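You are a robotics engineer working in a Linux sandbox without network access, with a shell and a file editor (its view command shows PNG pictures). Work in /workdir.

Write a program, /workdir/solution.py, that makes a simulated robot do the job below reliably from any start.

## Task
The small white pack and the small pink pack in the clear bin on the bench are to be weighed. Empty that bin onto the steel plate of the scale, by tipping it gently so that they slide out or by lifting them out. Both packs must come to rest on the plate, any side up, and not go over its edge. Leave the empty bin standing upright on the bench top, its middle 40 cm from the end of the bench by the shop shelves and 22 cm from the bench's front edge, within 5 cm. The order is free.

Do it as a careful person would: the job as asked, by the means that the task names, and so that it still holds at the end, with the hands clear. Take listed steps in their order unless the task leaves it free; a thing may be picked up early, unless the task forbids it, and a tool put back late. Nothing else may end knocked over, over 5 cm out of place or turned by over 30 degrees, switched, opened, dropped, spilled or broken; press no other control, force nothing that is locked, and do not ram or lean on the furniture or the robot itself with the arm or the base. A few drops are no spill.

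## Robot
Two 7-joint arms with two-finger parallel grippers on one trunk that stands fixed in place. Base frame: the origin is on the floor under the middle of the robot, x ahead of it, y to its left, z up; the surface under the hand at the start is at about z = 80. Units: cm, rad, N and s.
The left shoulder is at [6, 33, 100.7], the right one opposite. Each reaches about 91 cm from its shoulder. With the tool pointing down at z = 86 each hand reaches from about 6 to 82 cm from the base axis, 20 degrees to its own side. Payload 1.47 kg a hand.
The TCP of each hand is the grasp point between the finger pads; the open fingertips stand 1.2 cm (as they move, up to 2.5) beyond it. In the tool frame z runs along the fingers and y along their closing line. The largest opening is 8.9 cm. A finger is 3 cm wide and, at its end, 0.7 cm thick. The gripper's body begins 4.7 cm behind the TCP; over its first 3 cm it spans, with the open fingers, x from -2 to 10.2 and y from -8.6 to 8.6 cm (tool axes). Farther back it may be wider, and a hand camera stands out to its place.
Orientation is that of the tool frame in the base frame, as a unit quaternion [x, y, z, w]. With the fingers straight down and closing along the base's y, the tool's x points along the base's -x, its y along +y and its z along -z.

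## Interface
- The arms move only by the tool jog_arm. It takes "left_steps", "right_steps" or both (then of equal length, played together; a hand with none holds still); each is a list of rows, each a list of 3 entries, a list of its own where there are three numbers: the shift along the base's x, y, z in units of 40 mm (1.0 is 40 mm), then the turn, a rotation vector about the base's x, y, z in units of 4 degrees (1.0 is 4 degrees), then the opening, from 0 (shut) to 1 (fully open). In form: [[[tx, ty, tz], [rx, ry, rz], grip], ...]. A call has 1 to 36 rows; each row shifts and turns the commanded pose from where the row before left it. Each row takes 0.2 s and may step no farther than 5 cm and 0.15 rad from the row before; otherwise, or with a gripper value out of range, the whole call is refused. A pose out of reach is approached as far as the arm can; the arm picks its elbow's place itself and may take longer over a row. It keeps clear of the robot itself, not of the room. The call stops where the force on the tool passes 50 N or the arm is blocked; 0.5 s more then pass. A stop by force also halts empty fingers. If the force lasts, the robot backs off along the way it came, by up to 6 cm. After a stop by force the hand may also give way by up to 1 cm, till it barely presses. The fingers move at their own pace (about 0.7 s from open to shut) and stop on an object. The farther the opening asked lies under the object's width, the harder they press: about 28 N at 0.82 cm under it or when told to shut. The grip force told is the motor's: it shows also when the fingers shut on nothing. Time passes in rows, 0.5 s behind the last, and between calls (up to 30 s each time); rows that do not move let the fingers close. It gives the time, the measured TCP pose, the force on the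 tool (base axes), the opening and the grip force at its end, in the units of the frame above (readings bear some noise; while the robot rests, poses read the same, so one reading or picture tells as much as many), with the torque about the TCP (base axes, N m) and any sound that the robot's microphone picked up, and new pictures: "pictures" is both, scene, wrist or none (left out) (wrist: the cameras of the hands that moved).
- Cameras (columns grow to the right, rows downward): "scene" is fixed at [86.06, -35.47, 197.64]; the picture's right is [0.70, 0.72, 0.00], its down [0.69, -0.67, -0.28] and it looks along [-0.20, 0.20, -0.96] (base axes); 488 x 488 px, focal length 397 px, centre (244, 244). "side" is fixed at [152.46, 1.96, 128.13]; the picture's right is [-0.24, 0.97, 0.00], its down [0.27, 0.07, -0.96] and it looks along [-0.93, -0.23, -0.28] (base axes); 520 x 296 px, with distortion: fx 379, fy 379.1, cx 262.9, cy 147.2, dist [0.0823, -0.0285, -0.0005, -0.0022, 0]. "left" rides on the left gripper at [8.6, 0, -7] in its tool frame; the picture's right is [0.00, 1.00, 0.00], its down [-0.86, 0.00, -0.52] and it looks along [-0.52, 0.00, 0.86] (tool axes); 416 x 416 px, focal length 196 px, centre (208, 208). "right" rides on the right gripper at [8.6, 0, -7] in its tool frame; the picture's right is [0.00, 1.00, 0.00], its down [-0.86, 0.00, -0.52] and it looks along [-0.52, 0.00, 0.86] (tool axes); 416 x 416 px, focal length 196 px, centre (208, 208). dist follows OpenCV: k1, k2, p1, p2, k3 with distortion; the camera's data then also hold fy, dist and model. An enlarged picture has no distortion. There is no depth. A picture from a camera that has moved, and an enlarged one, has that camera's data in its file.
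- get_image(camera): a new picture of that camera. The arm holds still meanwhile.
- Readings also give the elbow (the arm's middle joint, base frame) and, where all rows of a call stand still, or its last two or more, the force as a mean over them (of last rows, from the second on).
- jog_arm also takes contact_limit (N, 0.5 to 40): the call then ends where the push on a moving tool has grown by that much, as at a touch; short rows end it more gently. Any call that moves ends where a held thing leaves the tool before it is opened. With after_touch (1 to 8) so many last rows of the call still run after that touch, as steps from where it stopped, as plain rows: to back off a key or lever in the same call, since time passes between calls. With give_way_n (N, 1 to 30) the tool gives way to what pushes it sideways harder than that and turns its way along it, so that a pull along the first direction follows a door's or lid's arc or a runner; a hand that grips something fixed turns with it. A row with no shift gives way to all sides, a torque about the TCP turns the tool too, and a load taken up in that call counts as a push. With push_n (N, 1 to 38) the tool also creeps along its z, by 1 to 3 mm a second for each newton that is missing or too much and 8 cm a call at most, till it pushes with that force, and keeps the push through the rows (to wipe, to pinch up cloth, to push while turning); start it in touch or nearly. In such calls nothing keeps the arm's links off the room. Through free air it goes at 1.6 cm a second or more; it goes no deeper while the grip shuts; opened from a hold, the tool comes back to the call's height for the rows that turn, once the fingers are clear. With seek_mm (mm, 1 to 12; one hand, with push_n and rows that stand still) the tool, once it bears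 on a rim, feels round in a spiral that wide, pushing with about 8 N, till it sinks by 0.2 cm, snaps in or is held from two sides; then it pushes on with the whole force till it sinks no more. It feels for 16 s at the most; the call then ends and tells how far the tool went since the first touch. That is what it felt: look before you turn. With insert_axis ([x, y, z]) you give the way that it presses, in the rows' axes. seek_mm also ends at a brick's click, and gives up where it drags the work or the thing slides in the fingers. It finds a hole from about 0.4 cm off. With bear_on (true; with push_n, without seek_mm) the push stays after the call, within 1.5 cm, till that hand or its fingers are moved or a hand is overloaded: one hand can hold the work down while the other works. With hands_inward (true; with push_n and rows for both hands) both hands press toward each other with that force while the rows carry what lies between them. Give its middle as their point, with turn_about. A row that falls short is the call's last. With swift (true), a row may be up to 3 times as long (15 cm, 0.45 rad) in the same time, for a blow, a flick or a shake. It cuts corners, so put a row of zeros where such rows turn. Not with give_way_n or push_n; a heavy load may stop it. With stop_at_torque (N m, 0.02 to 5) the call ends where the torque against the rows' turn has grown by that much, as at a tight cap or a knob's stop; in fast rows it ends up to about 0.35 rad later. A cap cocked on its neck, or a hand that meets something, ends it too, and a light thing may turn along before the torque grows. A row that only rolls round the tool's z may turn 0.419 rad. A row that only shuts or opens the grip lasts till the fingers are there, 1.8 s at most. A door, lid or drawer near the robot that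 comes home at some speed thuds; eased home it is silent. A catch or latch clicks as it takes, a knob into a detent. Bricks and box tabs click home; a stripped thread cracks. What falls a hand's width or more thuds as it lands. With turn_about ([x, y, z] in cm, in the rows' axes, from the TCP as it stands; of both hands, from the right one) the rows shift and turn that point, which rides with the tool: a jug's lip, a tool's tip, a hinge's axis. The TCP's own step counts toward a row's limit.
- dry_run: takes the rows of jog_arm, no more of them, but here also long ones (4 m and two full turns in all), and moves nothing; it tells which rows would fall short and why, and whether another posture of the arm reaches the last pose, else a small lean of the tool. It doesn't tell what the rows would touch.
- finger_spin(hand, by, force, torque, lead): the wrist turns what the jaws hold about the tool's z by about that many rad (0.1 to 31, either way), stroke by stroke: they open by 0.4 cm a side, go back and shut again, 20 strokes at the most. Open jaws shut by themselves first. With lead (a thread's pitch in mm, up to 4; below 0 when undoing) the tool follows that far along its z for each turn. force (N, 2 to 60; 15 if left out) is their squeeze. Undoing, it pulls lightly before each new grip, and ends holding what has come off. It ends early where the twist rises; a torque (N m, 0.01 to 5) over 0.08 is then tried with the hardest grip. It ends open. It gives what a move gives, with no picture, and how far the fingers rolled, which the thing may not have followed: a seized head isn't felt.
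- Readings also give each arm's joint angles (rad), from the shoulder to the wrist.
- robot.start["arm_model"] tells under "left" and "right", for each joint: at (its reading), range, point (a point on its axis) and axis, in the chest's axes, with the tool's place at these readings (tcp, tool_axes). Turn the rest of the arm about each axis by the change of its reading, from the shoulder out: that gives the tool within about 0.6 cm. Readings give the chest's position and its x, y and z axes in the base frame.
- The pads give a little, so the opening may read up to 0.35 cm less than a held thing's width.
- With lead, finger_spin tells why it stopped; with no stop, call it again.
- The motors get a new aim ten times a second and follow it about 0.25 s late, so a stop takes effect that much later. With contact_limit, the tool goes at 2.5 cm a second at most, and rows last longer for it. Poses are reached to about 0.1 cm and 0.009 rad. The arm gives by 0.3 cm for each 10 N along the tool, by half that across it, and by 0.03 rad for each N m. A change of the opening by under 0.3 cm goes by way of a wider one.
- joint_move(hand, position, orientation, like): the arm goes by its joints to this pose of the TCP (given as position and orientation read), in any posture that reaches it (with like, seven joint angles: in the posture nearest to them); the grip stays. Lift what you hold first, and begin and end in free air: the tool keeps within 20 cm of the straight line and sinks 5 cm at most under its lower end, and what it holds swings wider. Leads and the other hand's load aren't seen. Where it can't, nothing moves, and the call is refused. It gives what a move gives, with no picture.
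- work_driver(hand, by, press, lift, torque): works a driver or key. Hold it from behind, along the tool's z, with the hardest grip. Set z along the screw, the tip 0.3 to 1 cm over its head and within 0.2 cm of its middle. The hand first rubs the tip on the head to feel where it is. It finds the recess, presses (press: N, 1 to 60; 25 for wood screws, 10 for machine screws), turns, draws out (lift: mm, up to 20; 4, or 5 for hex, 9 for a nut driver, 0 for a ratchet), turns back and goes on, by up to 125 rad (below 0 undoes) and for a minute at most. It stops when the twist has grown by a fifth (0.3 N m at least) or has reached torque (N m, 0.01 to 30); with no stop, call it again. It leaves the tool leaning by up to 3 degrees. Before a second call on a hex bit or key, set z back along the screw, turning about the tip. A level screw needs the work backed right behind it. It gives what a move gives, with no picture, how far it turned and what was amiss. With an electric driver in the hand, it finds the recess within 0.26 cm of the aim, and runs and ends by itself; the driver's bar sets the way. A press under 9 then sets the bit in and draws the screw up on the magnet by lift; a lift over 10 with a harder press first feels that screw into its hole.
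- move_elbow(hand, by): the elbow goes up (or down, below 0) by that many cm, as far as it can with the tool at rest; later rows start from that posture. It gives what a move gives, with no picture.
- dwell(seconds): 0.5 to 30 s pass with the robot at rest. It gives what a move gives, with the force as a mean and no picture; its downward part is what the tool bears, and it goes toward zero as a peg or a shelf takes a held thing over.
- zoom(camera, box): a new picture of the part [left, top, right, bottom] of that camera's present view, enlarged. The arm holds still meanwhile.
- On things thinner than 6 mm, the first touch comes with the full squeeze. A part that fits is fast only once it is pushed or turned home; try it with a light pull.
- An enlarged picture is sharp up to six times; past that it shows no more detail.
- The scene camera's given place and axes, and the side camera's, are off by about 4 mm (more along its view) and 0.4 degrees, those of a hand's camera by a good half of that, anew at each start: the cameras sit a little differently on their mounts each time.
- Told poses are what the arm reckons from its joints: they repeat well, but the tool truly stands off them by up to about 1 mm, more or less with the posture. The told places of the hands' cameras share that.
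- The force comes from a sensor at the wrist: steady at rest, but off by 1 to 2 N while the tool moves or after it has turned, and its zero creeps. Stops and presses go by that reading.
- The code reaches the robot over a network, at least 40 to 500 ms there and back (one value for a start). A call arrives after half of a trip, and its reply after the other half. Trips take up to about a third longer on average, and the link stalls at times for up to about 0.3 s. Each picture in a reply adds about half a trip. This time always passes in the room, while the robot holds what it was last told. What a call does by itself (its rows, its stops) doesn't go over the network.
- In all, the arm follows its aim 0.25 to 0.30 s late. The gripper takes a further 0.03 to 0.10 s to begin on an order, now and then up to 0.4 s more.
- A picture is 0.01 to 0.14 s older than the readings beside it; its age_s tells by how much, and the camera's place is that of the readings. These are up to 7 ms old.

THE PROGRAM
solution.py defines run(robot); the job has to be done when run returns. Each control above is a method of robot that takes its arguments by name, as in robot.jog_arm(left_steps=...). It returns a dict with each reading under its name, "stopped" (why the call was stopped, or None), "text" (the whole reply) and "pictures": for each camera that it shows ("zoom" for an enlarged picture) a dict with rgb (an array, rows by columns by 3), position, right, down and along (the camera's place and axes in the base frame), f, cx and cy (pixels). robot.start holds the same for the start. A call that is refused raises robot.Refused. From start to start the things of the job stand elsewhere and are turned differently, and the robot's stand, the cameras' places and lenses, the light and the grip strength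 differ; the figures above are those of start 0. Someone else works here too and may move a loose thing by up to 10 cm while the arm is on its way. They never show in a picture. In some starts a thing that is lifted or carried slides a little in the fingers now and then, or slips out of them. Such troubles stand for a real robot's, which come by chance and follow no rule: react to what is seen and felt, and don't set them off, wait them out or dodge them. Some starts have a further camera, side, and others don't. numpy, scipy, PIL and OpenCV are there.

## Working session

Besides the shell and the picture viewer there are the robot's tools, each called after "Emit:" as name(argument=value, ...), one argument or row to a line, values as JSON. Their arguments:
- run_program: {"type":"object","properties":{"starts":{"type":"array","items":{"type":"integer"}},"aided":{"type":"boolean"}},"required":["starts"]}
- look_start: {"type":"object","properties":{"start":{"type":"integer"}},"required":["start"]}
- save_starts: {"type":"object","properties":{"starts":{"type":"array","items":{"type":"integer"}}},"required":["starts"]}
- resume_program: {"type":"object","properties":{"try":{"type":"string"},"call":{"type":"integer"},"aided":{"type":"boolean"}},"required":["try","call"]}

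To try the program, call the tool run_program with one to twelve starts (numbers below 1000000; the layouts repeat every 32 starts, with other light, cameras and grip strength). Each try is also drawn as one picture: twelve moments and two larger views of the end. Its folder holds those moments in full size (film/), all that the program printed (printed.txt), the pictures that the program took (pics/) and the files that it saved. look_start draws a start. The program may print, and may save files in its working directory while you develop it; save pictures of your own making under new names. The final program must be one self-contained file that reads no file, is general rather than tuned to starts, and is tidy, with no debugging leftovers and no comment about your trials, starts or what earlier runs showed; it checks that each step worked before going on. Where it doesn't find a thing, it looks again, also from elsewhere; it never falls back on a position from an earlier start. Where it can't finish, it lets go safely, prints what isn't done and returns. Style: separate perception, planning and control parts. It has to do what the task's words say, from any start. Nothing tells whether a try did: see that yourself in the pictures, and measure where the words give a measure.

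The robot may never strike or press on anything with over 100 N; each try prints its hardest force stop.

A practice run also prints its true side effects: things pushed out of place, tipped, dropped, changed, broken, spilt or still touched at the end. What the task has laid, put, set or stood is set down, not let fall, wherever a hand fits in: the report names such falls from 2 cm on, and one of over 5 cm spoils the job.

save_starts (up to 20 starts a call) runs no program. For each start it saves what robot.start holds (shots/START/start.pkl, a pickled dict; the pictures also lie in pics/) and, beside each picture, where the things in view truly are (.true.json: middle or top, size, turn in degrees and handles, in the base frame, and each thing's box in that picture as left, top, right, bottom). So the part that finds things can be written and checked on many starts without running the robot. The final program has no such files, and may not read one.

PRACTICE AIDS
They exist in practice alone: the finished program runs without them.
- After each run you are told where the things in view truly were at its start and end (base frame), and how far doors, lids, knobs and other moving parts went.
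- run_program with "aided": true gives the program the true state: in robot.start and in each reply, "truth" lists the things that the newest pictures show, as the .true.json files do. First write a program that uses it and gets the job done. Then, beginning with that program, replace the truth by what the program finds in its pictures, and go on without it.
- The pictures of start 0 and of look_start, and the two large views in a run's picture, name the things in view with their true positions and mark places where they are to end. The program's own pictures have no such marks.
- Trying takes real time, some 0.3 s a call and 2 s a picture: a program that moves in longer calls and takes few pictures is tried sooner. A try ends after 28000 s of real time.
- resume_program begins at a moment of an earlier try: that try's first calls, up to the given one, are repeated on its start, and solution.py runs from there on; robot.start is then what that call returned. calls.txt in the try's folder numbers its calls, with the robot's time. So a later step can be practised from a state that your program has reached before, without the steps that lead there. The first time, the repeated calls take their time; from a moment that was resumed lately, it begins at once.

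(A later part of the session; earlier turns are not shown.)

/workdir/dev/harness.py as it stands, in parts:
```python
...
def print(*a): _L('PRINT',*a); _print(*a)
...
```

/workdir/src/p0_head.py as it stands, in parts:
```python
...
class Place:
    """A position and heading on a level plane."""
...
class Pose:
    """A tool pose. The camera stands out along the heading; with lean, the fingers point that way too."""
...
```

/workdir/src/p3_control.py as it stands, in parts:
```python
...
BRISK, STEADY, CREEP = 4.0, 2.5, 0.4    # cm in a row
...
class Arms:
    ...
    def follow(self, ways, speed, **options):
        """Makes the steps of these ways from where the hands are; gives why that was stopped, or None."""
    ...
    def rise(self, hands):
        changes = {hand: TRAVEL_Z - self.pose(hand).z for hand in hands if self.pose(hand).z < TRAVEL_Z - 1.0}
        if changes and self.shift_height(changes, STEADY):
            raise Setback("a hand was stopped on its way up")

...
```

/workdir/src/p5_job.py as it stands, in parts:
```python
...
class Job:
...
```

```bash
cd /workdir && cat src/p1_perception.py; cat dev/build.py dev/harness.py dev/inj_a.py dev/sum.sh dev/lib.py
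```

```text
# ======================================================================================
# Perception
# ======================================================================================

def blur(image, sigma):
    return cv2.GaussianBlur(image, (0, 0), sigma)


def box_mean(image, rows, columns):
    return cv2.blur(image, (int(columns) | 1, int(rows) | 1))


def shifted(image, rows, columns):
    """The image as read that many cells further on, with zeros beyond its border."""
    shift = np.float32([[1, 0, columns], [0, 1, rows]])
    return cv2.warpAffine(image, shift, image.shape[::-1], flags=cv2.INTER_LINEAR | cv2.WARP_INVERSE_MAP)


def peak(image):
    row, column = np.unravel_index(np.argmax(image), image.shape)
    return float(image[row, column]), row, column


class Grid:
    """A square of cells on a level plane; its rows follow its heading."""

    def __init__(self, place, radius, cell):
        self.place, self.cell = place, cell
        self.half = int(round(radius / cell))
        self.size = 2 * self.half + 1

    def place_at(self, row, column):
        return self.place.shifted((row - self.half) * self.cell, (column - self.half) * self.cell)

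    def points(self):
        steps = (np.arange(self.size) - self.half) * self.cell
        return self.place.to_base(np.stack(np.meshgrid(steps, steps, indexing="ij"), axis=-1))

    def cells_to_base(self, z):
        """The matrix that takes (column, row, 1) to a point of the base frame."""
        axes = turn_2d(self.place.yaw) * self.cell
        return np.vstack([np.column_stack([axes[:, 1], axes[:, 0], self.place_at(0, 0).xy]), [0.0, 0.0, z]])


class View:
    """A picture with its camera, which can be resampled on level planes."""

    def __init__(self, picture, on_hand, height_error=0.0):
        self.position = np.asarray(picture["position"], float) - [0.0, 0.0, height_error]
        self.axes = np.array([picture["right"], picture["down"], picture["along"]], float)
        self.lens = np.array([[picture["f"], 0.0, picture["cx"] - 0.5],
                              [0.0, picture.get("fy", picture["f"]), picture["cy"] - 0.5],
                              [0.0, 0.0, 1.0]])
        self.rgb = np.asarray(picture["rgb"], np.float32)
        if picture.get("dist") is not None:
            self.rgb = cv2.undistort(self.rgb, self.lens, np.asarray(picture["dist"], float))
        self.light = np.log(self.rgb.mean(axis=2) + 12.0)
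        self.clear = (~self._own_gripper() if on_hand else np.ones(self.light.shape)).astype(np.float32)

    def _own_gripper(self):
        rows, columns = np.indices(self.light.shape)
        side = np.abs(columns - self.lens[0, 2]) / self.lens[0, 0]
        down = (rows - self.lens[1, 2]) / self.lens[1, 1]
        finger = (down > 0.13) & (side > 0.33) & (side < 0.53 + 1.0 * (down - 0.13))
        return finger | (down > 0.68) | ((down > 0.45) & (side > 0.33))

    def pixels_per_cm(self, z):
        return self.lens[0, 0] / (self.position[2] - z)

    def smoothed(self, image, cell, z):
        """The image without the detail that a grid of that cell size cannot hold."""
        return blur(image, max(0.3, 0.45 * cell * self.pixels_per_cm(z)))

    def resample(self, image, grid, z):
        to_base = grid.cells_to_base(z) - np.outer(self.position, [0.0, 0.0, 1.0])
        return cv2.warpPerspective(image, self.lens @ self.axes @ to_base, (grid.size, grid.size),
                                   flags=cv2.INTER_LINEAR | cv2.WARP_INVERSE_MAP)

    def plan(self, grid, z):
        """Log brightness on the grid, and where it is known."""
        light = self.resample(self.smoothed(self.light, grid.cell, z), grid, z)
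        known = cv2.erode((self.resample(self.clear, grid, z) > 0.99).astype(np.float32), np.ones((7, 7)))
        return light, known

    def tints(self, grid, z):
        """Log red and log blue over green on the grid, with the camera's colour cast taken out."""
        levels = np.log(self.smoothed(self.rgb, 3 * grid.cell, z) + 12.0)
        tints = levels[..., [0, 2]] - levels[..., [1]]
        return self.resample(np.ascontiguousarray(tints - np.median(tints[self.clear > 0], axis=0)), grid, z)

    def grain(self, z):
        """Fine detail at even contrast, and where neither glare nor the gripper hides it."""
        scale = self.pixels_per_cm(z)
        band = blur(self.light, max(0.7, 0.07 * scale)) - blur(self.light, max(1.8, 0.3 * scale))
        glare = (self.rgb.min(axis=2) > 235).astype(np.uint8)
        reach = np.ones((int(0.7 * scale) | 1,) * 2, np.uint8)
        glare = cv2.dilate(cv2.morphologyEx(glare, cv2.MORPH_OPEN, reach), reach)
        known = self.clear * (1 - glare)
        return known * band / np.sqrt(blur(band * band, 0.3 * scale) + 0.012 ** 2), known


def search_headings(measure, centre, headings):
    """The best (score, place) that measure(grid place) finds, first coarsely, then finely in heading."""
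    step = headings[1] - headings[0]
    best = max((measure(replace(centre, yaw=yaw)) for yaw in headings), key=lambda found: found[0])
    finer = best[1].yaw + step * np.linspace(-0.6, 0.6, 7)
    return max((measure(replace(centre, yaw=yaw)) for yaw in finer), key=lambda found: found[0])


def along_sides(maps, known, grid, size):
    """For each cell as the middle of a rectangle: the mean along each side, the weakest side first.

    maps holds one weighted image for the sides that cross the rows' way and one for the other two.
    """
    sides = []
    for axis, step in enumerate(np.eye(2)):
        length = np.where(step, 1, (size[1 - axis] - 2.0) / grid.cell)
        line = box_mean(maps[axis], *length) / np.maximum(box_mean(known, *length), 0.5)
        line = 0.5 * (line + cv2.dilate(line, np.ones(np.where(step, 3, 1), np.uint8)))
        sides += [shifted(line, *(sign * step * size[axis] / 2 / grid.cell)) for sign in (-1, 1)]
    return np.sort(sides, axis=0)


def dark_outline(views, grid, z, size, line_width):
    """For each cell as the middle of a rectangle: how well a dark line shows on all four of its sides."""
    lines, weight = [0.0, 0.0], 0.0
    for view in views:
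        light, known = view.plan(grid, z)
        weight = weight + known
        for axis, step in enumerate(np.eye(2)):
            streaks = box_mean(light, *np.where(step, 1, 1.6 / grid.cell))
            gap = step * line_width / grid.cell
            darker = np.minimum(shifted(streaks, *gap), shifted(streaks, *-gap)) - streaks
            lines[axis] = lines[axis] + known * np.clip(darker / 0.1, -0.3, 1.0)
    return np.tensordot([0.4, 0.3, 0.15, 0.15], along_sides(lines, weight, grid, size), axes=1)


def find_bin(views, near, radius, headings):
    """(score, place) of the bin, by the dark line round its floor."""
    def measure(place):
        grid = Grid(place, radius + 19.0, 0.2)
        score, row, column = peak(dark_outline(views, grid, BENCH_Z + 0.3, BIN_OUTLINE, 0.6))
        return score, grid.place_at(row, column)
    return search_headings(measure, near, headings)


def find_plate(views, near, radius, headings):
    """(score, place) of the scale's plate: a dark outline round a smooth inside."""
    def measure(place):
        grid = Grid(place, radius + 17.0, 0.25)
        smooth = weight = 0.0
        for view in views:
            light, known = view.plan(grid, PLATE_Z)
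            detail = box_mean(np.abs(blur(light, 0.7) - blur(light, 1.8)), 3, 3)
            smooth, weight = smooth + known * np.clip(2.0 - detail / 0.008, 0.0, 1.0), weight + known
        inside = along_sides([smooth] * 2, weight, grid, np.array(PLATE_OUTLINE) - 4.0)[0]
        edge = along_sides([weight - smooth] * 2, weight, grid, PLATE_OUTLINE)[0]
        line = dark_outline(views, grid, PLATE_Z + 0.2, PLATE_OUTLINE, 0.8)
        score, row, column = peak(np.clip(inside / 0.7, 0.0, 1.0) * (line + edge) / 2)
        return score, grid.place_at(row, column)
    return search_headings(measure, near, headings)


class Stereo:
    """Compares the fine detail of views that one hand took from nearby places."""

    def __init__(self, views, grid, z):
        self.views, self.grid = views, grid
        grains = [view.grain(z) for view in views]
        self.grains = [np.dstack([view.smoothed(grain, grid.cell, z), known]) for view, (grain, known) in zip(views, grains)]
        self.planes = {}

    def agreement(self, z, window):
        """Per pair of views: the correlation on the plane at that height, and where both views see it."""
        key = round(z, 2), window
        if key not in self.planes:
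            seen = [view.resample(grain, self.grid, z) for view, grain in zip(self.views, self.grains)]
            sigma = window / self.grid.cell
            power = [blur(s[..., 0] ** 2, sigma) + 0.04 for s in seen]
            pairs = list(combinations(range(len(seen)), 2))
            known = np.array([seen[a][..., 1] * seen[b][..., 1] for a, b in pairs])
            match = [blur(seen[a][..., 0] * seen[b][..., 0], sigma) / np.sqrt(power[a] * power[b]) for a, b in pairs]
            self.planes[key] = known * match, known
        return self.planes[key]

    def all_agree(self, z, window=0.2):
        match, known = self.agreement(z, window)
        return match.sum(axis=0) / np.maximum(known.sum(axis=0), 1.0)

    def any_agree(self, z, window=0.2):
        return self.agreement(z, window)[0].max(axis=0)

    def smoothness(self, z):
        """Where at least one view shows no detail at all on the plane at that height."""
        power = [blur(view.resample(grain, self.grid, z)[..., 0] ** 2, 0.3 / self.grid.cell) for view, grain in zip(self.views, self.grains)]
        return np.clip(1.5 - np.min(power, axis=0) / 0.2, 0.0, 1.0)

    def bench_level(self):
        """The height at which the bench top appears; the camera's mounting error moves it a little."""
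        heights = BENCH_Z + np.arange(-2.0, 2.01, 0.2)
        return float(max(heights, key=lambda z: np.mean(np.maximum(self.all_agree(z, 0.5), 0.0) ** 2)))


def bench_shows_at(views, place):
    stereo = Stereo(views, Grid(place, 4.0, 0.25), BENCH_Z)
    return np.mean(stereo.all_agree(stereo.bench_level(), 0.5)) > 0.3


def speckle_along(plans, axis, cell):
    """Where two plans show the same changes along that axis; an edge that runs along it shows none."""
    step = np.eye(2)[axis]
    first, second = (shifted(light, *(1.5 * step)) - shifted(light, *(-1.5 * step)) for light, _ in plans)
    window = np.where(step, 4.0 / cell, 1)
    power = np.sqrt(np.maximum(box_mean(first ** 2, *window) * box_mean(second ** 2, *window), 0.0))
    return np.clip(box_mean(first * second, *window) / (power + 0.025 ** 2) / 0.6, 0.0, 1.0)


def find_bench_corner(views, near, radius, headings):
    """(score, place) of the bench's front left corner: where the speckles at the bench's height end two ways."""
    level = Stereo(views, Grid(near, radius, 0.25), BENCH_Z).bench_level()

    def measure(place):
        grid = Grid(place, radius, 0.25)
        plans = [view.plan(grid, level) for view in views]
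        known = plans[0][1] * plans[1][1]
        depth, length = 2.5 / grid.cell, 24.0 / grid.cell

        def share(image, size, offset):
            return shifted(box_mean(known * image, *size) / np.maximum(box_mean(known, *size), 0.3), *offset)
        bench = speckle_along(plans, 1, grid.cell)
        front = (share(bench, (depth, length), (depth / 2, -length / 2))
                 * share(1.0 - bench, (depth, length), (-depth / 2, -length / 2)))
        bench = speckle_along(plans, 0, grid.cell)
        end = (share(bench, (length, depth), (length / 2, -depth / 2))
               * share(1.0 - bench, (length, depth), (length / 2, depth / 2)))
        score, row, column = peak(np.sqrt(np.maximum(front * end, 0.0)))
        return score, grid.place_at(row, column)
    return search_headings(measure, near, headings)


def pack_shapes(cell, heading):
    """For a pack lying flat and on edge: (width, height, the mask of its surface at each height)."""
    steps = np.arange(-round(4.6 / cell), round(4.6 / cell) + 1) * cell
    points = np.stack(np.meshgrid(steps, steps, indexing="ij"), axis=-1)
    along, across = np.abs(np.moveaxis(points @ turn_2d(heading), -1, 0))

    def within(value, limit):
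        return np.clip((limit - value) / cell + 0.5, 0.0, 1.0).astype(np.float32)
    sides = within(across, PACK_WIDTH / 2)
    top, shoulder, whole = (within(along, limit) * sides for limit in (1.9, 2.7, PACK_LENGTH / 2))
    flat = {PACK_THICKNESS - 0.1: top, PACK_THICKNESS - 0.7: shoulder - top, PACK_THICKNESS / 2: whole - shoulder}
    lens = within(across, np.interp(along, (1.6, 3.3), (PACK_THICKNESS / 2, 0.2))) * within(along, PACK_LENGTH / 2)
    return (PACK_WIDTH, PACK_THICKNESS, flat), (PACK_THICKNESS, PACK_WIDTH, {PACK_WIDTH - 0.3: lens})


def pinkness(views, grid, z):
    tints = np.median([view.tints(grid, z) for view in views], axis=0)
    return np.clip(np.minimum(tints[..., 0] / 0.2, tints[..., 1] / 0.08) - 0.4, 0.0, 1.0)


def colour_of(pack, views):
    """The name of the pack that has this one's colour, or None if it has neither's."""
    grid = Grid(pack.place, 7.0, 0.2)
    z = pack.top_z - 0.7
    inside = pack.place.covers(grid.points(), (PACK_LENGTH, pack.width), -0.5)
    if pinkness(views, grid, z)[inside].mean() > 0.25:
        return "pink"
    light = np.median([view.plan(grid, z)[0] for view in views], axis=0)
    tint = np.abs(np.median([view.tints(grid, z) for view in views], axis=0)).max(axis=-1)
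    usual = np.median([np.median(view.light[view.clear > 0]) for view in views])
    return "white" if np.median(light[inside]) > usual - 0.55 and np.median(tint[inside]) < 0.2 else None


def bare_ground(stereo, z, layout):
    """How well the ground at that height explains the views: by a pattern that agrees there, or by having none."""
    pattern = np.maximum(stereo.any_agree(z - 0.12), stereo.any_agree(z + 0.12))
    on_steel = layout.plate.covers(stereo.grid.points(), PLATE_FLAT, -1.0)
    return np.maximum(np.where(on_steel, 0.2 + 0.3 * pattern, pattern), 0.6 * stereo.smoothness(z + 2.0))


def pack_candidates(stereo, foot_z, ground, allowed, count):
    """The places where the shape of a pack, resting at foot_z, explains the views better than the bare ground."""
    cell = 2 * stereo.grid.cell

    def halved(image):
        return np.ascontiguousarray(blur(image.astype(np.float32), 0.8)[::2, ::2])
    bias = 0.4 * pinkness(stereo.views, stereo.grid, foot_z + 2.0) - ground
    gains = {height: halved(np.maximum(*(stereo.all_agree(foot_z + height + slack) for slack in (-0.25, 0.25))) + bias)
             for _, _, masks in pack_shapes(cell, 0.0) for height in masks}
    fits, scores = [], []
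    for heading in np.arange(-90.0, 90.0, 5.0):
        for width, height, masks in pack_shapes(cell, heading):
            total = sum(cv2.filter2D(gains[z], -1, mask, borderType=cv2.BORDER_CONSTANT) for z, mask in masks.items())
            scores.append(total * cell ** 2 / (PACK_LENGTH * PACK_WIDTH))
            fits.append((heading, width, height))
    best, which = np.max(scores, axis=0), np.argmax(scores, axis=0)
    best[~allowed[::2, ::2]] = -1.0
    found = []
    for _ in range(count):
        score, row, column = peak(best)
        heading, width, height = fits[which[row, column]]
        place = stereo.grid.place_at(2 * row, 2 * column)
        found.append(Pack("", replace(place, yaw=place.yaw + heading), width, foot_z, foot_z + height, score))
        cv2.circle(best, (int(column), int(row)), int(4.2 / cell), -1.0, -1)
    return found


def find_packs(views, near, radius, layout, least_score):
    """The packs on any level of the layout within that radius, the surest first."""
    grid = Grid(near, radius, 0.125)
    stereo = Stereo(views, grid, layout.support(near.xy))
    support = layout.support(grid.points())
    found = []
    for foot_z, ground_z in ((BENCH_Z + 0.2, BENCH_Z), (KEY_PANEL_Z + 0.2, KEY_PANEL_Z), (PLATE_Z, PLATE_Z)):
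        allowed = np.abs(support - foot_z) < 0.5
        if allowed.any():
            found += pack_candidates(stereo, foot_z, bare_ground(stereo, ground_z, layout), allowed, 4)
    packs = []
    for pack in sorted(found, key=lambda p: -p.score):
        if pack.score >= least_score and not any(map(pack.overlaps, packs)):
            foot_z = float(layout.support(pack.place.xy))
            packs.append(replace(pack, colour=colour_of(pack, views), foot_z=foot_z, top_z=pack.top_z - pack.foot_z + foot_z))
    return [pack for pack in packs if pack.colour]
import sys,glob
src=''.join(open(f).read().rstrip('\n')+'\n\n' for f in sorted(glob.glob('/workdir/src/p*.py'))).rstrip('\n')+'\n'
import re
src=re.sub(r'\n{4,}','\n\n\n',src)
if len(sys.argv)>1:
    src+=open('/workdir/dev/harness.py').read().replace('__DEVOPTS__','rec=%s'%('rec' in sys.argv))
    for a in sys.argv[1:]:
        if a.endswith('.py'): src+=open(a).read()
open('/workdir/solution.py','w').write(src)
compile(src,'s','exec')
print(len(src.split('\n')),'lines')

# ---------------- dev harness (not part of the final program) ----------------
import pickle as _pk, time as _time, traceback as _tb
_DEV=dict(__DEVOPTS__)
_log=None
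def _L(*a):
    _log.write(' '.join(map(str,a))+'\n'); _log.flush()
def _r(v): return np.round(v,2).tolist()
def _fmt(x):
    if isinstance(x,Place): return '(%.1f,%.1f,%.1f)'%(x.x,x.y,x.yaw)
    if isinstance(x,Pose): return 'P(%.1f,%.1f,%.1f,%.0f,%.0f)'%(x.x,x.y,x.z,x.yaw,x.lean)
    if isinstance(x,Pack): return '%s%s w%.1f z%.1f s%.2f'%(x.colour,_fmt(x.place),x.width,x.foot_z,x.score)
    if isinstance(x,Grasp): return 'G[%s span %.1f open %.1f]'%(_fmt(x.pose),x.span,x.opening)
    if isinstance(x,(list,tuple)): return '['+', '.join(map(_fmt,x[:8]))+']'
    if isinstance(x,float): return '%.2f'%x
    return str(x)
_calls=[]; _T={}
def _trace(name):
    f=globals()[name]
    def g(*a,**k):
        t=_time.time(); r=f(*a,**k); _L('  *',name,_fmt(r),'%.1fs'%(_time.time()-t))
        if name.startswith('find_') and _DEV.get('rec'):
            _calls.append((name,[[dict(v.raw,height_error=v.raw['position'][2]-v.position[2]) for v in a[0]]]+[({k:_plain(v) for k,v in vars(x).items()} if isinstance(x,Layout) else _plain(x)) for x in a[1:]],{k:dict(v) for k,v in _T.items()}))
        return r
    globals()[name]=g
def _plain(x):
    if isinstance(x,Place): return ('Place',x.x,x.y,x.yaw)
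    if isinstance(x,dict): return {}
    return x
for _n in('find_bin','find_plate','find_bench_corner','find_packs','bench_shows_at','plan_grasp','plan_set_down','plan_drag','plan_rim_leans','plan_rim_opening'): _trace(_n)
_vi=View.__init__
def _vi2(self,picture,on_hand,height_error=0.0):
    _vi(self,picture,on_hand,height_error); self.raw=dict(picture,on_hand=on_hand)
View.__init__=_vi2
class _Robot:
    def __init__(s,r): s.r=r; s.start=r.start; s.Refused=r.Refused; s.n=0; s.note(r.start); s.hook=None
    def note(s,r):
        seen=[]
        for t in r.get('truth',[]):
            if 'size' in t or 'platter' in t['name']:
                if 'pack' in t['name'] or 'bin' in t['name']:
                    o=_T.get(t['name'])
                    if o is None or np.abs(np.subtract(o['centre'],t['centre'])).max()>0.3 or abs(o['yaw']-t['yaw'])>3: seen.append((t['name'][:4],t['centre'],t['yaw'],t['tilt']))
                _T[t['name']]=t
        if seen: _L('  TRUTH',seen)
    def __getattr__(s,name):
        def call(**k):
            if s.hook: k=s.hook(name,k) or k
            r=getattr(s.r,name)(**k); s.n+=1
            if 'time' in r:
                hs=[h for h in HANDS if h+'_steps' in k or k.get('hand')==h]
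                _L(s.n,name,r['time'],{a:b for a,b in k.items() if a in('contact_limit',)} or '',*[(h[0],len(k.get(h+'_steps',[])),r[h+'_position'],r[h+'_opening'],r[h+'_wrist_force'],np.round(r[h+'_joint angles'],1).tolist()) for h in hs])
                for l in r['text'].split('\n'):
                    if not l.startswith(('time','left_','right_','chest','left joints','right joints')): _L('     >>',l[:200])
            else: _L(s.n,name,k)
            s.note(r)
            return r
        return call
_run=run; _print=print
def print(*a): _L('PRINT',*a); _print(*a)
def run(robot):
    global _log
    _log=open('log.txt','w'); R=_Robot(robot)
    try:
        if '_inject' in globals(): _inject(R)
        _run(R)
    except Exception:
        _L(_tb.format_exc()); raise
    finally:
        if _DEV.get('rec'): _pk.dump(_calls,open('calls.pkl','wb'))

def _inject(R):
    import random
    rnd=random.Random(int(R.start['left_position'][0]*100)+int(R.start['pictures']['scene']['rgb'].sum())%1000)
    todo=dict(pack=[rnd.uniform(0.05,0.9) for _ in range(2)],binslip=[rnd.uniform(0.1,0.9)],packshift=[1],binshift=[1])
    follow=Arms.follow
    def f(self,ways,speed,**o):
        n=len(next(iter(ways.values())))
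        if n>6 and list(ways)==['right'] and todo['pack'] and self.grips['right']==0 and self.opening('right')>2.3:
            fr=todo['pack'].pop(); rows=rows_along(ways,speed)['right'][:32]; i=int(fr*len(rows))
            st=[[a,b,0.0 if k<i else 0.8] for k,(a,b) in enumerate(rows[:i+2])]+[[[0,0,0],[0,0,0],0.8]]*2
            self.readings.update(self.robot.jog_arm(right_steps=st)); self.hold_still(['right'],1)
            _L('INJ slip at',self.readings['right_position']); return 'the held thing left the tool'
        if n>6 and len(ways)==2 and todo['binslip']:
            fr=todo['binslip'].pop(); rows=rows_along(ways,speed); i=int(fr*len(rows['left'])); h=rnd.choice(HANDS)
            st={k+'_steps':[[a,b,0.0] for a,b in rows[k][:i+1]]+[[[0,0,0],[0,0,0],0.25 if k==h else 0.0]]*3 for k in HANDS}
            self.readings.update(self.robot.jog_arm(**st))
            _L('INJ binslip',h,self.readings['right_position']); return 'the held thing left the tool'
        return follow(self,ways,speed,**o)
    Arms.follow=f
    pg=globals()['plan_grasp']
    def g(pack,layout,reach,attempt=0):
        if todo['packshift'] and rnd.random()<0.5:
            todo['packshift'].pop(); a=rnd.uniform(0,6.28); d=rnd.uniform(2,10); _L('INJ packshift',round(d*np.cos(a),1),round(d*np.sin(a),1))
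            G=pg(pack,layout,reach,attempt)
            return G and replace(G,pose=replace(G.pose,x=G.pose.x+d*np.cos(a),y=G.pose.y+d*np.sin(a)))
        return pg(pack,layout,reach,attempt)
    globals()['plan_grasp']=g
    bs=Lookout.bin_stayed
    def b(self):
        r=bs(self)
        if todo['binshift']:
            todo['binshift'].pop(); a=rnd.uniform(0,6.28); d=rnd.uniform(2,10); _L('INJ binshift',round(d*np.cos(a),1),round(d*np.sin(a),1))
            self.layout.bin=self.layout.bin.shifted(d*np.cos(a),d*np.sin(a))
        return r
    Lookout.bin_stayed=b
for d in runs/$1; do echo "== $d"; grep -E "find_packs|plan_|PRINT|joint_move|>>|INJ|Error" $d/log.txt | grep -v "changed by as much\|plan_rim\|plan_set\|: row 1$" | sed -E 's/ [0-9.]+s$//; s/  \* (find|plan)_//; s/ w4.7//g; s/\(.r., 0.*//; s/ span 4.7 open 7.7//; s/Could not yet//; s/ z80.4//g' | tr '\n' ';' | cut -c1-${2:-2500}; echo; done
import pickle,sys,glob,time
sys.path.insert(0,'/workdir/dev')
src=''.join(open(f).read() for f in sorted(glob.glob('/workdir/src/p*.py')))
import types
M=types.ModuleType('sol'); sys.modules['sol']=M
exec(compile(src,'sol','exec'),M.__dict__)
from sol import *
from mont import mont
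def col(a): return cv2.applyColorMap(np.clip(a*255,0,255).astype(np.uint8),cv2.COLORMAP_TURBO)
def _un(x):
    if isinstance(x,tuple) and x and x[0]=='Place': return Place(*x[1:])
    if isinstance(x,dict):
        L=Layout()
        for k,v in x.items(): setattr(L,k,_un(v) if k!='packs' else {})
        return L
    return x
def calls(pattern,name):
    for d in sorted(glob.glob('/workdir/runs/'+pattern)):
        try: C=pickle.load(open(d+'/calls.pkl','rb'))
        except FileNotFoundError: continue
        for i,(n,a,T) in enumerate(C):
            if n==name: yield d.split('/')[-1]+':%d'%i,[View(p,p['on_hand'],p['height_error']) for p in a[0]],[_un(x) for x in a[1:]],T
def bgr(v): return np.clip(v.rgb[:,:,::-1],0,255).astype(np.uint8)
```

```bash
cd /workdir && ls runs; ls runs/012_start9; bash dev/sum.sh '012_start9' 170 | head -80
```

```text
003_start30
004_start0
005_start0
006_start1
006_start10
006_start13
006_start15
006_start22
006_start27
006_start30
006_start4
007_start101
007_start54
008_start101
008_start54
009_start0
010_start1
010_start2
010_start3
010_start5
010_start6
010_start7
011_start35
011_start39
012_start11
012_start12
012_start8
012_start9
calls.pkl
calls.txt
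film
film.png
log.txt
pics
printed.txt
solution.py
== runs/012_start9
packs [pink(52.8,-11.9,0.0) s0.31, white(40.0,-11.9,0.0) s0.21];packs [pink(53.0,-11.9,0.0) s0.41];INJ packshift 3.3 -1.4;grasp G[P(52.8,-11.9,83.3,-0,15)];     >> heard:
```

```bash
cd /workdir && cut -c1-230 runs/012_start9/log.txt | grep -v "changed by as much" | sed -n 20,110p
```

```text
15 jog_arm 31.1  ('r', 5, [40.3, -11.46, 108.03], 8.88, [2.4, 1.9, -2.5], [0.4, -0.6, 0.3, 2.3, -0.1, 1.0, 0.7])
16 zoom {'camera': 'right', 'box': [77.8, 47.3, 338.2, 307.6]}
17 get_image {'camera': 'right'}
  * find_bin [0.87, (46.0,-12.0,-0.6)] 2.4s
  * find_packs [pink(52.8,-11.9,0.0) w4.7 z80.4 s0.31, white(40.0,-11.9,0.0) w4.7 z80.4 s0.21] 2.1s
18 jog_arm 38.5  ('r', 5, [39.13, -16.38, 99.97], 8.88, [2.5, 2.0, -2.6], [0.4, -0.7, 0.2, 2.7, -0.1, 0.8, 0.6])
19 zoom {'camera': 'right', 'box': [90.1, 38.3, 261.6, 209.8]}
20 jog_arm 40.7  ('r', 5, [39.21, -7.38, 100.01], 8.88, [2.5, 1.6, -2.6], [0.4, -0.4, 0.4, 2.5, -0.2, 0.8, 0.8])
21 zoom {'camera': 'right', 'box': [154.4, 38.3, 325.9, 209.8]}
22 jog_arm 42.9  ('r', 5, [47.29, -11.98, 100.05], 8.88, [2.4, 1.7, -2.6], [0.3, -0.3, 0.3, 2.4, -0.2, 0.7, 0.7])
23 zoom {'camera': 'right', 'box': [124.8, 98.6, 291.2, 264.9]}
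24 get_image {'camera': 'right'}
  * find_bin [0.85, (46.2,-11.8,0.0)] 0.7s
  * find_packs [pink(53.0,-11.9,0.0) w4.7 z80.4 s0.41] 0.4s
INJ packshift 3.3 -1.4
  * plan_grasp G[P(52.8,-11.9,83.3,-0,15) span 4.7 open 7.7] 0.7s
  * plan_set_down P(74.7,-53.8,92.0,0,15) 0.0s
25 jog_arm 47.4  ('r', 5, [56.05, -13.27, 98.4], 7.69, [2.5, 1.4, -2.6], [0.2, 0.1, 0.2, 2.0, -0.1, 0.8, 0.5])
26 jog_arm 55.4 {'contact_limit': 6.0} ('r', 36, [56.04, -13.22, 84.42], 7.69, [-0.1, 0.1, 0.2], [0.3, 0.3, 0.1, 2.2, -0.3, 0.5, 0.6])
27 jog_arm 57.0 {'contact_limit': 6.0} ('r', 4, [56.02, -13.24, 83.15], 7.69, [0.3, -0.1, 0.1], [0.3, 0.3, 0.1, 2.2, -0.3, 0.4, 0.6])
28 jog_arm 58.9  ('r', 1, [56.03, -13.23, 83.19], 4.8, [0.3, -0.1, 0.1], [0.3, 0.3, 0.1, 2.2, -0.3, 0.4, 0.6])
  TRUTH [('peac', [53.0, -13.0, 82.0], -94.0, 91)]
29 jog_arm 61.3  ('r', 8, [56.01, -13.27, 96.36], 4.76, [0.2, -0.1, -0.3], [0.2, 0.1, 0.2, 2.1, -0.2, 0.8, 0.5])
  TRUTH [('peac', [53.0, -13.1, 95.1], -93.0, 90)]
30 jog_arm 63.9  ('r', 9, [65.59, -24.36, 97.64], 7.15, [0.1, -0.2, -0.2], [0.1, 0.3, 0.1, 1.8, -0.1, 0.9, 0.2])
     >> heard: thud
  TRUTH [('peac', [59.0, -22.1, 81.9], -97.0, 90)]
31 jog_arm 65.5  ('r', 1, [65.58, -24.35, 97.64], 0.0, [0.3, -0.1, -0.1], [0.1, 0.3, 0.1, 1.8, -0.1, 0.9, 0.2])
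INJ slip at [65.58, -24.35, 97.64]
PRINT Could not yet lay the pink pack on the plate: a move was stopped: the held thing left the tool.
32 jog_arm 66.7  ('r', 1, [65.58, -24.35, 97.64], 2.48, [0.2, -0.1, 0.0], [0.1, 0.3, 0.1, 1.8, -0.1, 0.9, 0.2])
33 jog_arm 68.7  ('r', 6, [55.21, -31.05, 100.01], 8.88, [0.3, 0.0, 0.3], [0.0, -0.2, 0.0, 2.3, -0.0, 0.6, 0.1])
34 zoom {'camera': 'right', 'box': [75.9, 63.1, 245.2, 232.5]}
35 jog_arm 70.9  ('r', 5, [48.33, -25.29, 100.04], 8.88, [0.1, 0.1, -0.4], [0.1, -0.4, 0.1, 2.5, -0.1, 0.6, 0.2])
36 zoom {'camera': 'right', 'box': [114.2, 9.5, 288.2, 183.5]}
37 jog_arm 73.2  ('r', 5, [56.94, -22.02, 100.09], 8.88, [0.0, 0.3, 0.1], [0.0, -0.1, 0.2, 2.2, -0.1, 0.6, 0.3])
38 zoom {'camera': 'right', 'box': [140.0, 75.9, 308.2, 244.1]}
39 get_image {'camera': 'right'}
  * find_bin [0.55, (46.2,-12.0,0.0)] 0.7s
  * find_packs [pink(58.8,-21.9,-5.0) w4.7 z80.4 s0.49] 0.8s
40 jog_arm 77.2  ('r', 5, [48.46, -28.59, 99.99], 8.88, [0.3, 0.3, -0.2], [0.0, -0.5, 0.1, 2.5, -0.0, 0.6, 0.1])
41 zoom {'camera': 'right', 'box': [75.9, 63.1, 245.2, 232.5]}
42 jog_arm 79.7  ('r', 5, [41.62, -22.8, 100.05], 8.88, [0.2, 0.6, -0.3], [0.1, -0.7, 0.2, 2.7, 0.0, 0.7, 0.3])
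43 zoom {'camera': 'right', 'box': [114.2, 9.5, 288.2, 183.5]}
44 jog_arm 82.1  ('r', 5, [50.2, -19.56, 100.0], 8.88, [0.1, 0.3, 0.1], [0.0, -0.3, 0.3, 2.4, -0.1, 0.6, 0.4])
45 zoom {'camera': 'right', 'box': [140.0, 75.9, 308.2, 244.1]}
46 get_image {'camera': 'right'}
  * find_bin [0.46, (46.2,-12.0,0.0)] 0.7s
  * find_packs [pink(58.8,-21.9,-5.0) w4.7 z80.4 s0.44] 0.8s
  * plan_grasp None 0.6s
  * plan_drag [P(58.0,-20.5,86.3,-60,40), P(53.3,-16.8,86.3,-60,40)] 0.4s
47 jog_arm 88.5  ('r', 11, [58.0, -20.5, 98.35], 0.0, [0.4, 0.7, 0.1], [-0.2, 0.2, 0.7, 1.9, -0.9, 1.3, 2.0])
48 jog_arm 96.0 {'contact_limit': 3.0} ('r', 35, [58.02, -20.48, 86.14], 0.0, [0.4, 0.1, 0.4], [-0.1, 0.4, 0.6, 2.0, -1.1, 1.1, 2.2])
49 jog_arm 100.4 {'contact_limit': 12.0} ('r', 18, [53.17, -16.85, 86.16], 0.0, [-0.1, -0.2, 0.0], [-0.0, 0.4, 0.7, 2.1, -1.0, 1.2, 2.3])
  TRUTH [('peac', [58.1, -21.4, 81.9], -96.0, 90)]
50 jog_arm 102.7  ('r', 7, [53.17, -16.83, 98.4], 0.0, [-0.2, 0.0, -0.2], [-0.0, 0.1, 0.7, 2.0, -0.8, 1.3, 2.0])
51 jog_arm 105.7  ('r', 11, [26.5, -16.37, 100.02], 8.88, [0.0, -1.2, 0.2], [0.6, -1.1, 0.3, 2.8, -0.1, 1.1, 0.8])
52 zoom {'camera': 'right', 'box': [90.1, 38.3, 261.6, 209.8]}
53 jog_arm 108.0  ('r', 5, [26.48, -7.31, 100.03], 8.88, [-0.1, -0.5, -0.3], [0.6, -0.8, 0.5, 2.6, -0.0, 1.0, 1.0])
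54 zoom {'camera': 'right', 'box': [154.4, 38.3, 325.9, 209.8]}
55 jog_arm 110.2  ('r', 5, [34.43, -12.04, 100.08], 8.88, [-0.5, -0.6, -0.5], [0.5, -0.7, 0.3, 2.7, -0.2, 0.8, 0.8])
56 zoom {'camera': 'right', 'box': [124.8, 98.6, 291.2, 264.9]}
57 get_image {'camera': 'right'}
  * find_bin [0.84, (46.0,-12.0,-0.6)] 0.6s
  * find_packs [white(40.0,-11.7,0.0) w4.7 z80.4 s0.20] 0.4s
  * plan_grasp G[P(39.8,-11.7,83.3,0,15) span 4.7 open 7.7] 0.7s
  * plan_set_down P(74.7,-53.8,92.0,0,15) 0.0s
58 jog_arm 114.3  ('r', 4, [39.85, -11.6, 98.29], 7.69, [-0.3, -0.8, -0.3], [0.4, -0.4, 0.2, 2.5, -0.1, 0.9, 0.7])
59 jog_arm 122.3 {'contact_limit': 6.0} ('r', 36, [39.74, -11.59, 84.68], 7.69, [0.0, 0.2, 0.1], [0.4, -0.1, 0.2, 2.7, -0.3, 0.4, 0.9])
60 jog_arm 123.9 {'contact_limit': 6.0} ('r', 4, [39.76, -11.55, 83.44], 7.69, [0.3, 0.0, -0.1], [0.3, -0.1, 0.3, 2.7, -0.3, 0.4, 0.9])
61 jog_arm 125.8  ('r', 1, [39.78, -11.54, 83.48], 4.72, [0.2, 0.0, -0.1], [0.3, -0.1, 0.2, 2.7, -0.3, 0.4, 0.9])
  TRUTH [('milk', [40.3, -11.5, 81.9], -90.0, 90)]
62 jog_arm 128.0  ('r', 7, [39.81, -11.69, 94.49], 4.72, [0.1, -0.1, -0.4], [0.4, -0.4, 0.2, 2.5, -0.1, 0.8, 0.7])
  TRUTH [('milk', [40.3, -11.6, 92.9], -90.0, 90)]
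63 jog_arm 131.0  ('r', 11, [56.14, -21.16, 97.68], 7.13, [0.2, 0.1, -0.2], [0.3, -0.0, -0.0, 2.1, -0.1, 0.8, 0.3])
     >> heard: thud
  TRUTH [('milk', [38.3, -17.0, 81.9], 168.0, 90), ('peac', [59.6, -21.5, 81.9], -93.0, 90)]
64 jog_arm 132.6  ('r', 1, [56.13, -21.15, 97.68], 0.0, [0.2, 0.0, -0.2], [0.3, -0.0, -0.0, 2.1, -0.1, 0.8, 0.3])
INJ slip at [56.13, -21.15, 97.68]
PRINT Could not yet lay the white pack on the plate: a move was stopped: the held thing left the tool.
65 jog_arm 133.8  ('r', 1, [56.13, -21.15, 97.68], 2.48, [0.2, 0.0, -0.3], [0.3, -0.0, -0.0, 2.1, -0.1, 0.8, 0.3])
66 jog_arm 136.0  ('r', 6, [45.76, -27.8, 100.02], 8.88, [0.1, 0.4, -0.2], [0.3, -0.6, -0.1, 2.6, -0.2, 0.7, 0.3])
67 zoom {'camera': 'right', 'box': [75.9, 63.1, 245.2, 232.5]}
68 jog_arm 138.3  ('r', 5, [38.83, -22.09, 100.0], 8.88, [0.0, 0.1, -0.3], [0.3, -0.8, 0.1, 2.7, -0.1, 0.8, 0.5])
69 zoom {'camera': 'right', 'box': [114.2, 9.5, 288.2, 183.5]}
70 jog_arm 140.6  ('r', 5, [47.58, -18.9, 100.08], 8.88, [0.2, 0.2, 0.0], [0.3, -0.4, 0.1, 2.5, -0.2, 0.7, 0.5])
71 zoom {'camera': 'right', 'box': [140.0, 75.9, 308.2, 244.1]}
72 get_image {'camera': 'right'}
  * find_bin [0.77, (46.2,-11.8,0.0)] 0.6s
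  * find_packs [pink(59.1,-21.4,0.0) w4.7 z80.4 s0.37] 0.4s
73 jog_arm 144.4  ('r', 6, [58.13, -25.57, 108.02], 8.88, [0.0, 0.5, -0.2], [0.2, -0.2, -0.0, 2.0, -0.1, 0.8, 0.2])
```

View /workdir/runs/012_start9/film.png

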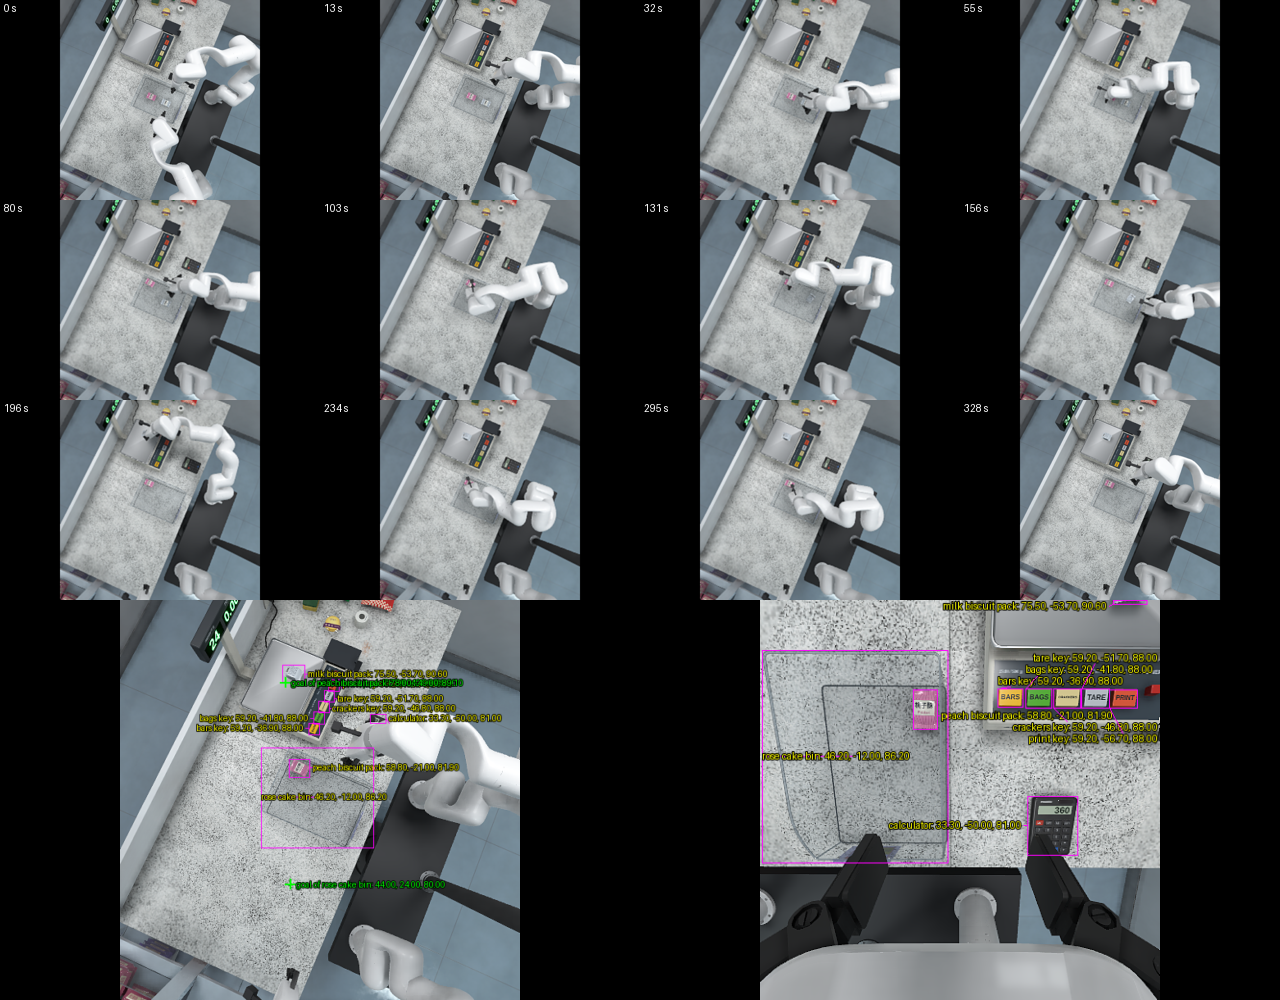

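```bash
cd /workdir && sed -n 44,52p runs/012_start9/calls.txt | cut -c1-200; python - <<'E'
import pickle
s=pickle.load(open('shots/9/start.pkl','rb'))
print(s.keys()); print(s['arm_model']['right'].keys())
print({k:(v if k!='rgb' else v.shape) for k,v in s['pictures']['right'].items()})
E
cat dev/e3.py; sed -n 1,60p dev/e5.py
```

```text
44 82.1 s jog_arm
45 82.4 s zoom
46 82.8 s get_image
47 88.5 s jog_arm
48 96.0 s jog_arm
49 100.4 s jog_arm
50 102.7 s jog_arm
51 105.7 s jog_arm
52 106.0 s zoom
dict_keys(['stopped', 'text', 'time', 'left_position', 'left_orientation', 'left_wrist_force', 'left_moment', 'left_opening', 'left_gripper_force', 'left_joint angles', 'left_elbow', 'right_position', 'right_orientation', 'right_wrist_force', 'right_moment', 'right_opening', 'right_gripper_force', 'right_joint angles', 'right_elbow', 'chest position', 'chest axes', 'pictures', 'arm_model'])
dict_keys(['at', 'range', 'point', 'axis', 'slides', 'tcp', 'tool_axes'])
{'position': array([ 30.93, -24.08, 114.65]), 'right': array([ 0.0029,  1.    , -0.0014]), 'down': array([ 0.8563, -0.0017,  0.5165]), 'along': array([ 0.5165, -0.0027, -0.8563]), 'f': 195.8, 'cx': 208.0, 'cy': 208.0, 'age_s': 0.042, 'rgb': (416, 416, 3)}
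from lib import *
st=pickle.load(open('shots/0/start.pkl','rb'))
reach=Reach(st['arm_model']['right'],np.array(st['chest position'])); print(vars(reach))
L=Layout(); L.plate=Place(83,-49); L.bin=Place(55,4.5)
for b,pl in [((55,4.5),(83,-49)),((55,13.4),(83,-39)),((40.7,-7),(78,-44)),((45,16),(73,-39)),((65,13.4),(83,-39)),((55,23),(83,-39))]:
    L.bin=Place(*b); L.plate=Place(*pl)
    L.packs={'white':Pack('white',Place(b[0]-6,b[1]),4.7,80.4,83.4,1),'pink':Pack('pink',Place(b[0]+7,b[1]),4.7,80.4,83.4,1)}
    for c in COLOURS:
        t0=time.time(); g=plan_grasp(L.packs[c],L,reach)
        if g is None: print(b,c,None); continue
        e=plan_set_down(g,c,L,reach); w=plan_carry(g.pose,e,c,L)
        print(b,c,g.pose.vector.round(1),g.opening,e.vector.round(1),all(reach.reaches(p) for p in w),round(w[0].z,1),round(w[-1].z,1),'%.1f'%(time.time()-t0))
        L.packs[c]=Pack(c,Place(e.x,e.y),4.7,89.1,92.1,1)
L.bin=Place(50,0); L.plate=Place(78,-44); rng=np.random.default_rng(0); n=0; bad=[]
while n<60:
    p=Pack('pink',Place(50+rng.uniform(-16,16),rng.uniform(-12,12),rng.uniform(-90,90)),4.7,80.4,83.4,1)
    if not L.bin.covers(p.corners,BIN_OUTLINE,-0.2).all(): continue
    n+=1; L.packs={'pink':p}; g=plan_grasp(p,L,reach)
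    if g is None: bad.append((round(p.place.x-50,1),round(p.place.y,1),round(p.place.yaw)))
print(len(bad),bad)
from lib import *
import sys
from collections import defaultdict
pat=sys.argv[1] if len(sys.argv)>1 else '*'
def sets():
    for name,V,a,T in calls(pat,'find_packs'):
        if 'milk biscuit pack' in T: yield name,V,a[0],a[1],a[2],T
    if pat!='*': return
    for d in sorted(glob.glob('runs/008_*')):
        P=pickle.load(open(d+'/rec.pkl','rb'))
        L=[(t,p,T) for t,c,p,T in P if t in('pack_right','bin_right','plate_right')]; he=None
        for i in range(0,len(L),3):
            T=L[i+2][2]; V=[View(p,True) for t,p,T_ in L[i:i+3]]
            lay=Layout(); lay.plate=Place(*T['scale platter']['top'][:2]); lay.bin=Place(*T['rose cake bin']['centre'][:2])
            c=Place(*V[2].position[:2])
            if he is None: he=Stereo(V,Grid(c,22,.25),80).bench_level()-80
            V=[View(p,True,he) for t,p,T_ in L[i:i+3]]
            yield d[5:]+':%d'%i,V,c,(11 if 'pack' in L[i][0] else 22),lay,T
S=defaultdict(list)
for name,V,near,radius,lay,T in sets():
    F=find_packs(V,near,radius,lay,-0.05); kind='close' if radius<12 else 'wide'
    for c,n in(('white','milk biscuit pack'),('pink','peach biscuit pack')):
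        t=T[n]; xy=np.array(t['centre'][:2]); inview=np.abs(xy-near.xy).max()<radius-4
        hit=[p for p in F if np.linalg.norm(p.place.xy-xy)<3]
        lvl='plate' if t['centre'][2]>87 else 'low'
        if inview:
            if not hit or hit[0].colour!=c: print('MISS',name,kind,c,lvl,[(p.colour,round(p.score,2)) for p in hit],t['centre'],t['tilt']); continue
            p=hit[0]; e=np.linalg.norm(p.place.xy-xy); h=abs(wrap(p.place.yaw-t['yaw']-90,180))
            S[kind,c,lvl].append((p.score,e,h))
            if kind=='close' and (e>0.8 or h>12 or p.score<0.15): print('POOR',name,c,lvl,'%.2f'%p.score,e.round(1),round(h),p.width,t['foot_top_z'])
        F=[p for p in F if p not in hit or (p.colour!=c and not inview and print('WRONGCOL',name,p.colour,round(p.score,2)))]
    for p in F:
        S[kind,'false','plate' if p.foot_z>87 else 'low'].append((p.score,0,0))
        if p.score>(0.02 if kind=='close' else 0.06): print('FALSE',name,kind,p.colour,p.place.xy.round(1),p.foot_z,'%.2f'%p.score)
for k in sorted(S):
    a=np.array(S[k]); print(k,len(a),'score %.2f %.2f %.2f'%(a[:,0].min(),np.median(a[:,0]),a[:,0].max()),'err max %.1f %.0f'%(a[:,1].max(),a[:,2].max()))
```

```bash
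cd /workdir && cat > dev/res_head.py <<'E'

_AM=__AM__
def _mk(robot,plate,bin_,corner):
    robot.start.setdefault('arm_model',_AM)
    robot.start.setdefault('chest position',[0,0,100.7])
    robot.start.setdefault('pictures',{})
    robot.start['pictures']['right']=dict(f=195.8,cx=208.0,cy=208.0,rgb=np.zeros((416,416,3)))
    job=Job(robot); job.layout.plate=Place(*plate); job.layout.bin=Place(*bin_); job.layout.corner=Place(*corner)
    return job
E
python - <<'E'
import pickle,json,numpy as np
s=pickle.load(open('/workdir/shots/9/start.pkl','rb'))
am=json.loads(json.dumps(s['arm_model'],default=lambda a:np.asarray(a).tolist()))
t=open('/workdir/dev/res_head.py').read().replace('__AM__',repr(am))
open('/workdir/dev/res_head.py','w').write(t)
E
cat > dev/res_drag.py <<'E'

def _run(robot):
    job=_mk(robot,(78,-49),(46.2,-12),(22,64)); arms=job.arms
    start=Pose(58.0,-20.5,86.3,-60,40); end=Pose(53.3,-16.8,86.3,-60,40)
    arms.grips['right']=0.0
    arms.follow({"right": [start, end]}, CREEP, push_n=6.0, insert_axis=[0,0,-1])
    robot.get_image(camera='right')
    arms.rise(['right'])
    robot.get_image(camera='right')
E
python dev/build.py dev dev/res_head.py dev/res_drag.py
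```

```text
1378 lines
```

Emit:
resume_program(
  try="012_start9",
  call=48,
  aided=true,
)

```text
start 9: the program ran to its end; ended at 103 s after 4 calls; force stops 0; side effects: none; picture: runs/013_start9/film.png
truly, at the start (base frame, cm): milk biscuit pack middle [40.3, -12.0, 81.9], turned -90.0 degrees; scale platter top [78.0, -49.0, 89.1], turned -90.0 degrees; peach biscuit pack middle [53.3, -12.0, 81.9], turned -90.0 degrees; rose cake bin middle [46.2, -12.0, 86.2], turned -90.0 degrees; weighing bench top [36.0, -26.0, 80.0], turned -90.0 degrees; bars key middle [59.2, -36.9, 88.0], slid to -0.0 (shut 0.0, open 0.3); bags key middle [59.2, -41.8, 88.0], slid to -0.0 (shut 0.0, open 0.3); crackers key middle [59.2, -46.8, 88.0], slid to -0.0 (shut 0.0, open 0.3); calculator middle [33.3, -50.0, 81.0], turned -90.0 degrees; tare key middle [59.2, -51.7, 88.0], slid to -0.0 (shut 0.0, open 0.3); print key middle [59.2, -56.7, 88.0], slid to -0.0 (shut 0.0, open 0.3)
truly, at the end (base frame, cm): milk biscuit pack middle [40.3, -12.0, 81.9], turned -90.0 degrees; scale platter top [78.0, -49.0, 89.1], turned -90.0 degrees; peach biscuit pack middle [54.5, -18.4, 81.9], turned -97.0 degrees; rose cake bin middle [46.2, -12.0, 86.2], turned -90.0 degrees; weighing bench top [36.0, -26.0, 80.0], turned -90.0 degrees; bars key middle [59.2, -36.9, 88.0], slid to -0.0 (shut 0.0, open 0.3); bags key middle [59.2, -41.8, 88.0], slid to -0.0 (shut 0.0, open 0.3); crackers key middle [59.2, -46.8, 88.0], slid to -0.0 (shut 0.0, open 0.3); tare key middle [59.2, -51.7, 88.0], slid to -0.0 (shut 0.0, open 0.3); price scale middle [76.1, -54.0, 99.2], turned -90.0 degrees; print key middle [59.2, -56.7, 88.0], slid to -0.0 (shut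 0.0, open 0.3); scale platter middle [78.0, -49.0, 88.9], slid to 0.0 (shut -0.2, open 0.6); calculator middle [33.3, -50.0, 81.0], turned -90.0 degrees
truly, parts that move: bars key slides from 0 (shut) to 3 (open) mm: -0 at the start, -0 to -0 on the way, -0 at the end; bags key slides from 0 (shut) to 3 (open) mm: -0 at the start, -0 to -0 on the way, -0 at the end; crackers key slides from 0 (shut) to 3 (open) mm: -0 at the start, -0 to -0 on the way, -0 at the end; tare key slides from 0 (shut) to 3 (open) mm: -0 at the start, -0 to -0 on the way, -0 at the end; print key slides from 0 (shut) to 3 (open) mm: -0 at the start, -0 to -0 on the way, -0 at the end; scale power switch slides from 0 (shut) to 24 (open) mm: 24 at the start, 24 to 24 on the way, 24 at the end; scale platter slides from -2 (shut) to 6 (open) mm: 0 at the start, 0 to 0 on the way, 0 at the end; label roll lid turns from 0 (shut) to 105 (open) degrees: -0 at the start, -0 to -0 on the way, -0 at the end
```

```bash
cd /workdir && cut -c1-260 runs/013_start9/log.txt
```

```text
  TRUTH [('milk', [40.3, -12.0, 81.9], -90.0, 90), ('peac', [59.0, -22.1, 81.9], -97.0, 90), ('rose', [46.2, -12.0, 86.2], -90.0, 0)]
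1 jog_arm 100.2  ('r', 17, [53.46, -16.81, 86.14], 0.0, [1.5, -1.0, 5.7], [-0.0, 0.4, 0.7, 2.1, -1.0, 1.2, 2.3])
  TRUTH [('peac', [54.5, -18.4, 81.9], -97.0, 90)]
2 get_image {'camera': 'right'}
3 jog_arm 102.8  ('r', 7, [53.31, -16.75, 98.06], 0.0, [-0.2, 0.2, -0.2], [-0.0, 0.2, 0.7, 2.0, -0.8, 1.3, 2.0])
4 get_image {'camera': 'right'}
```

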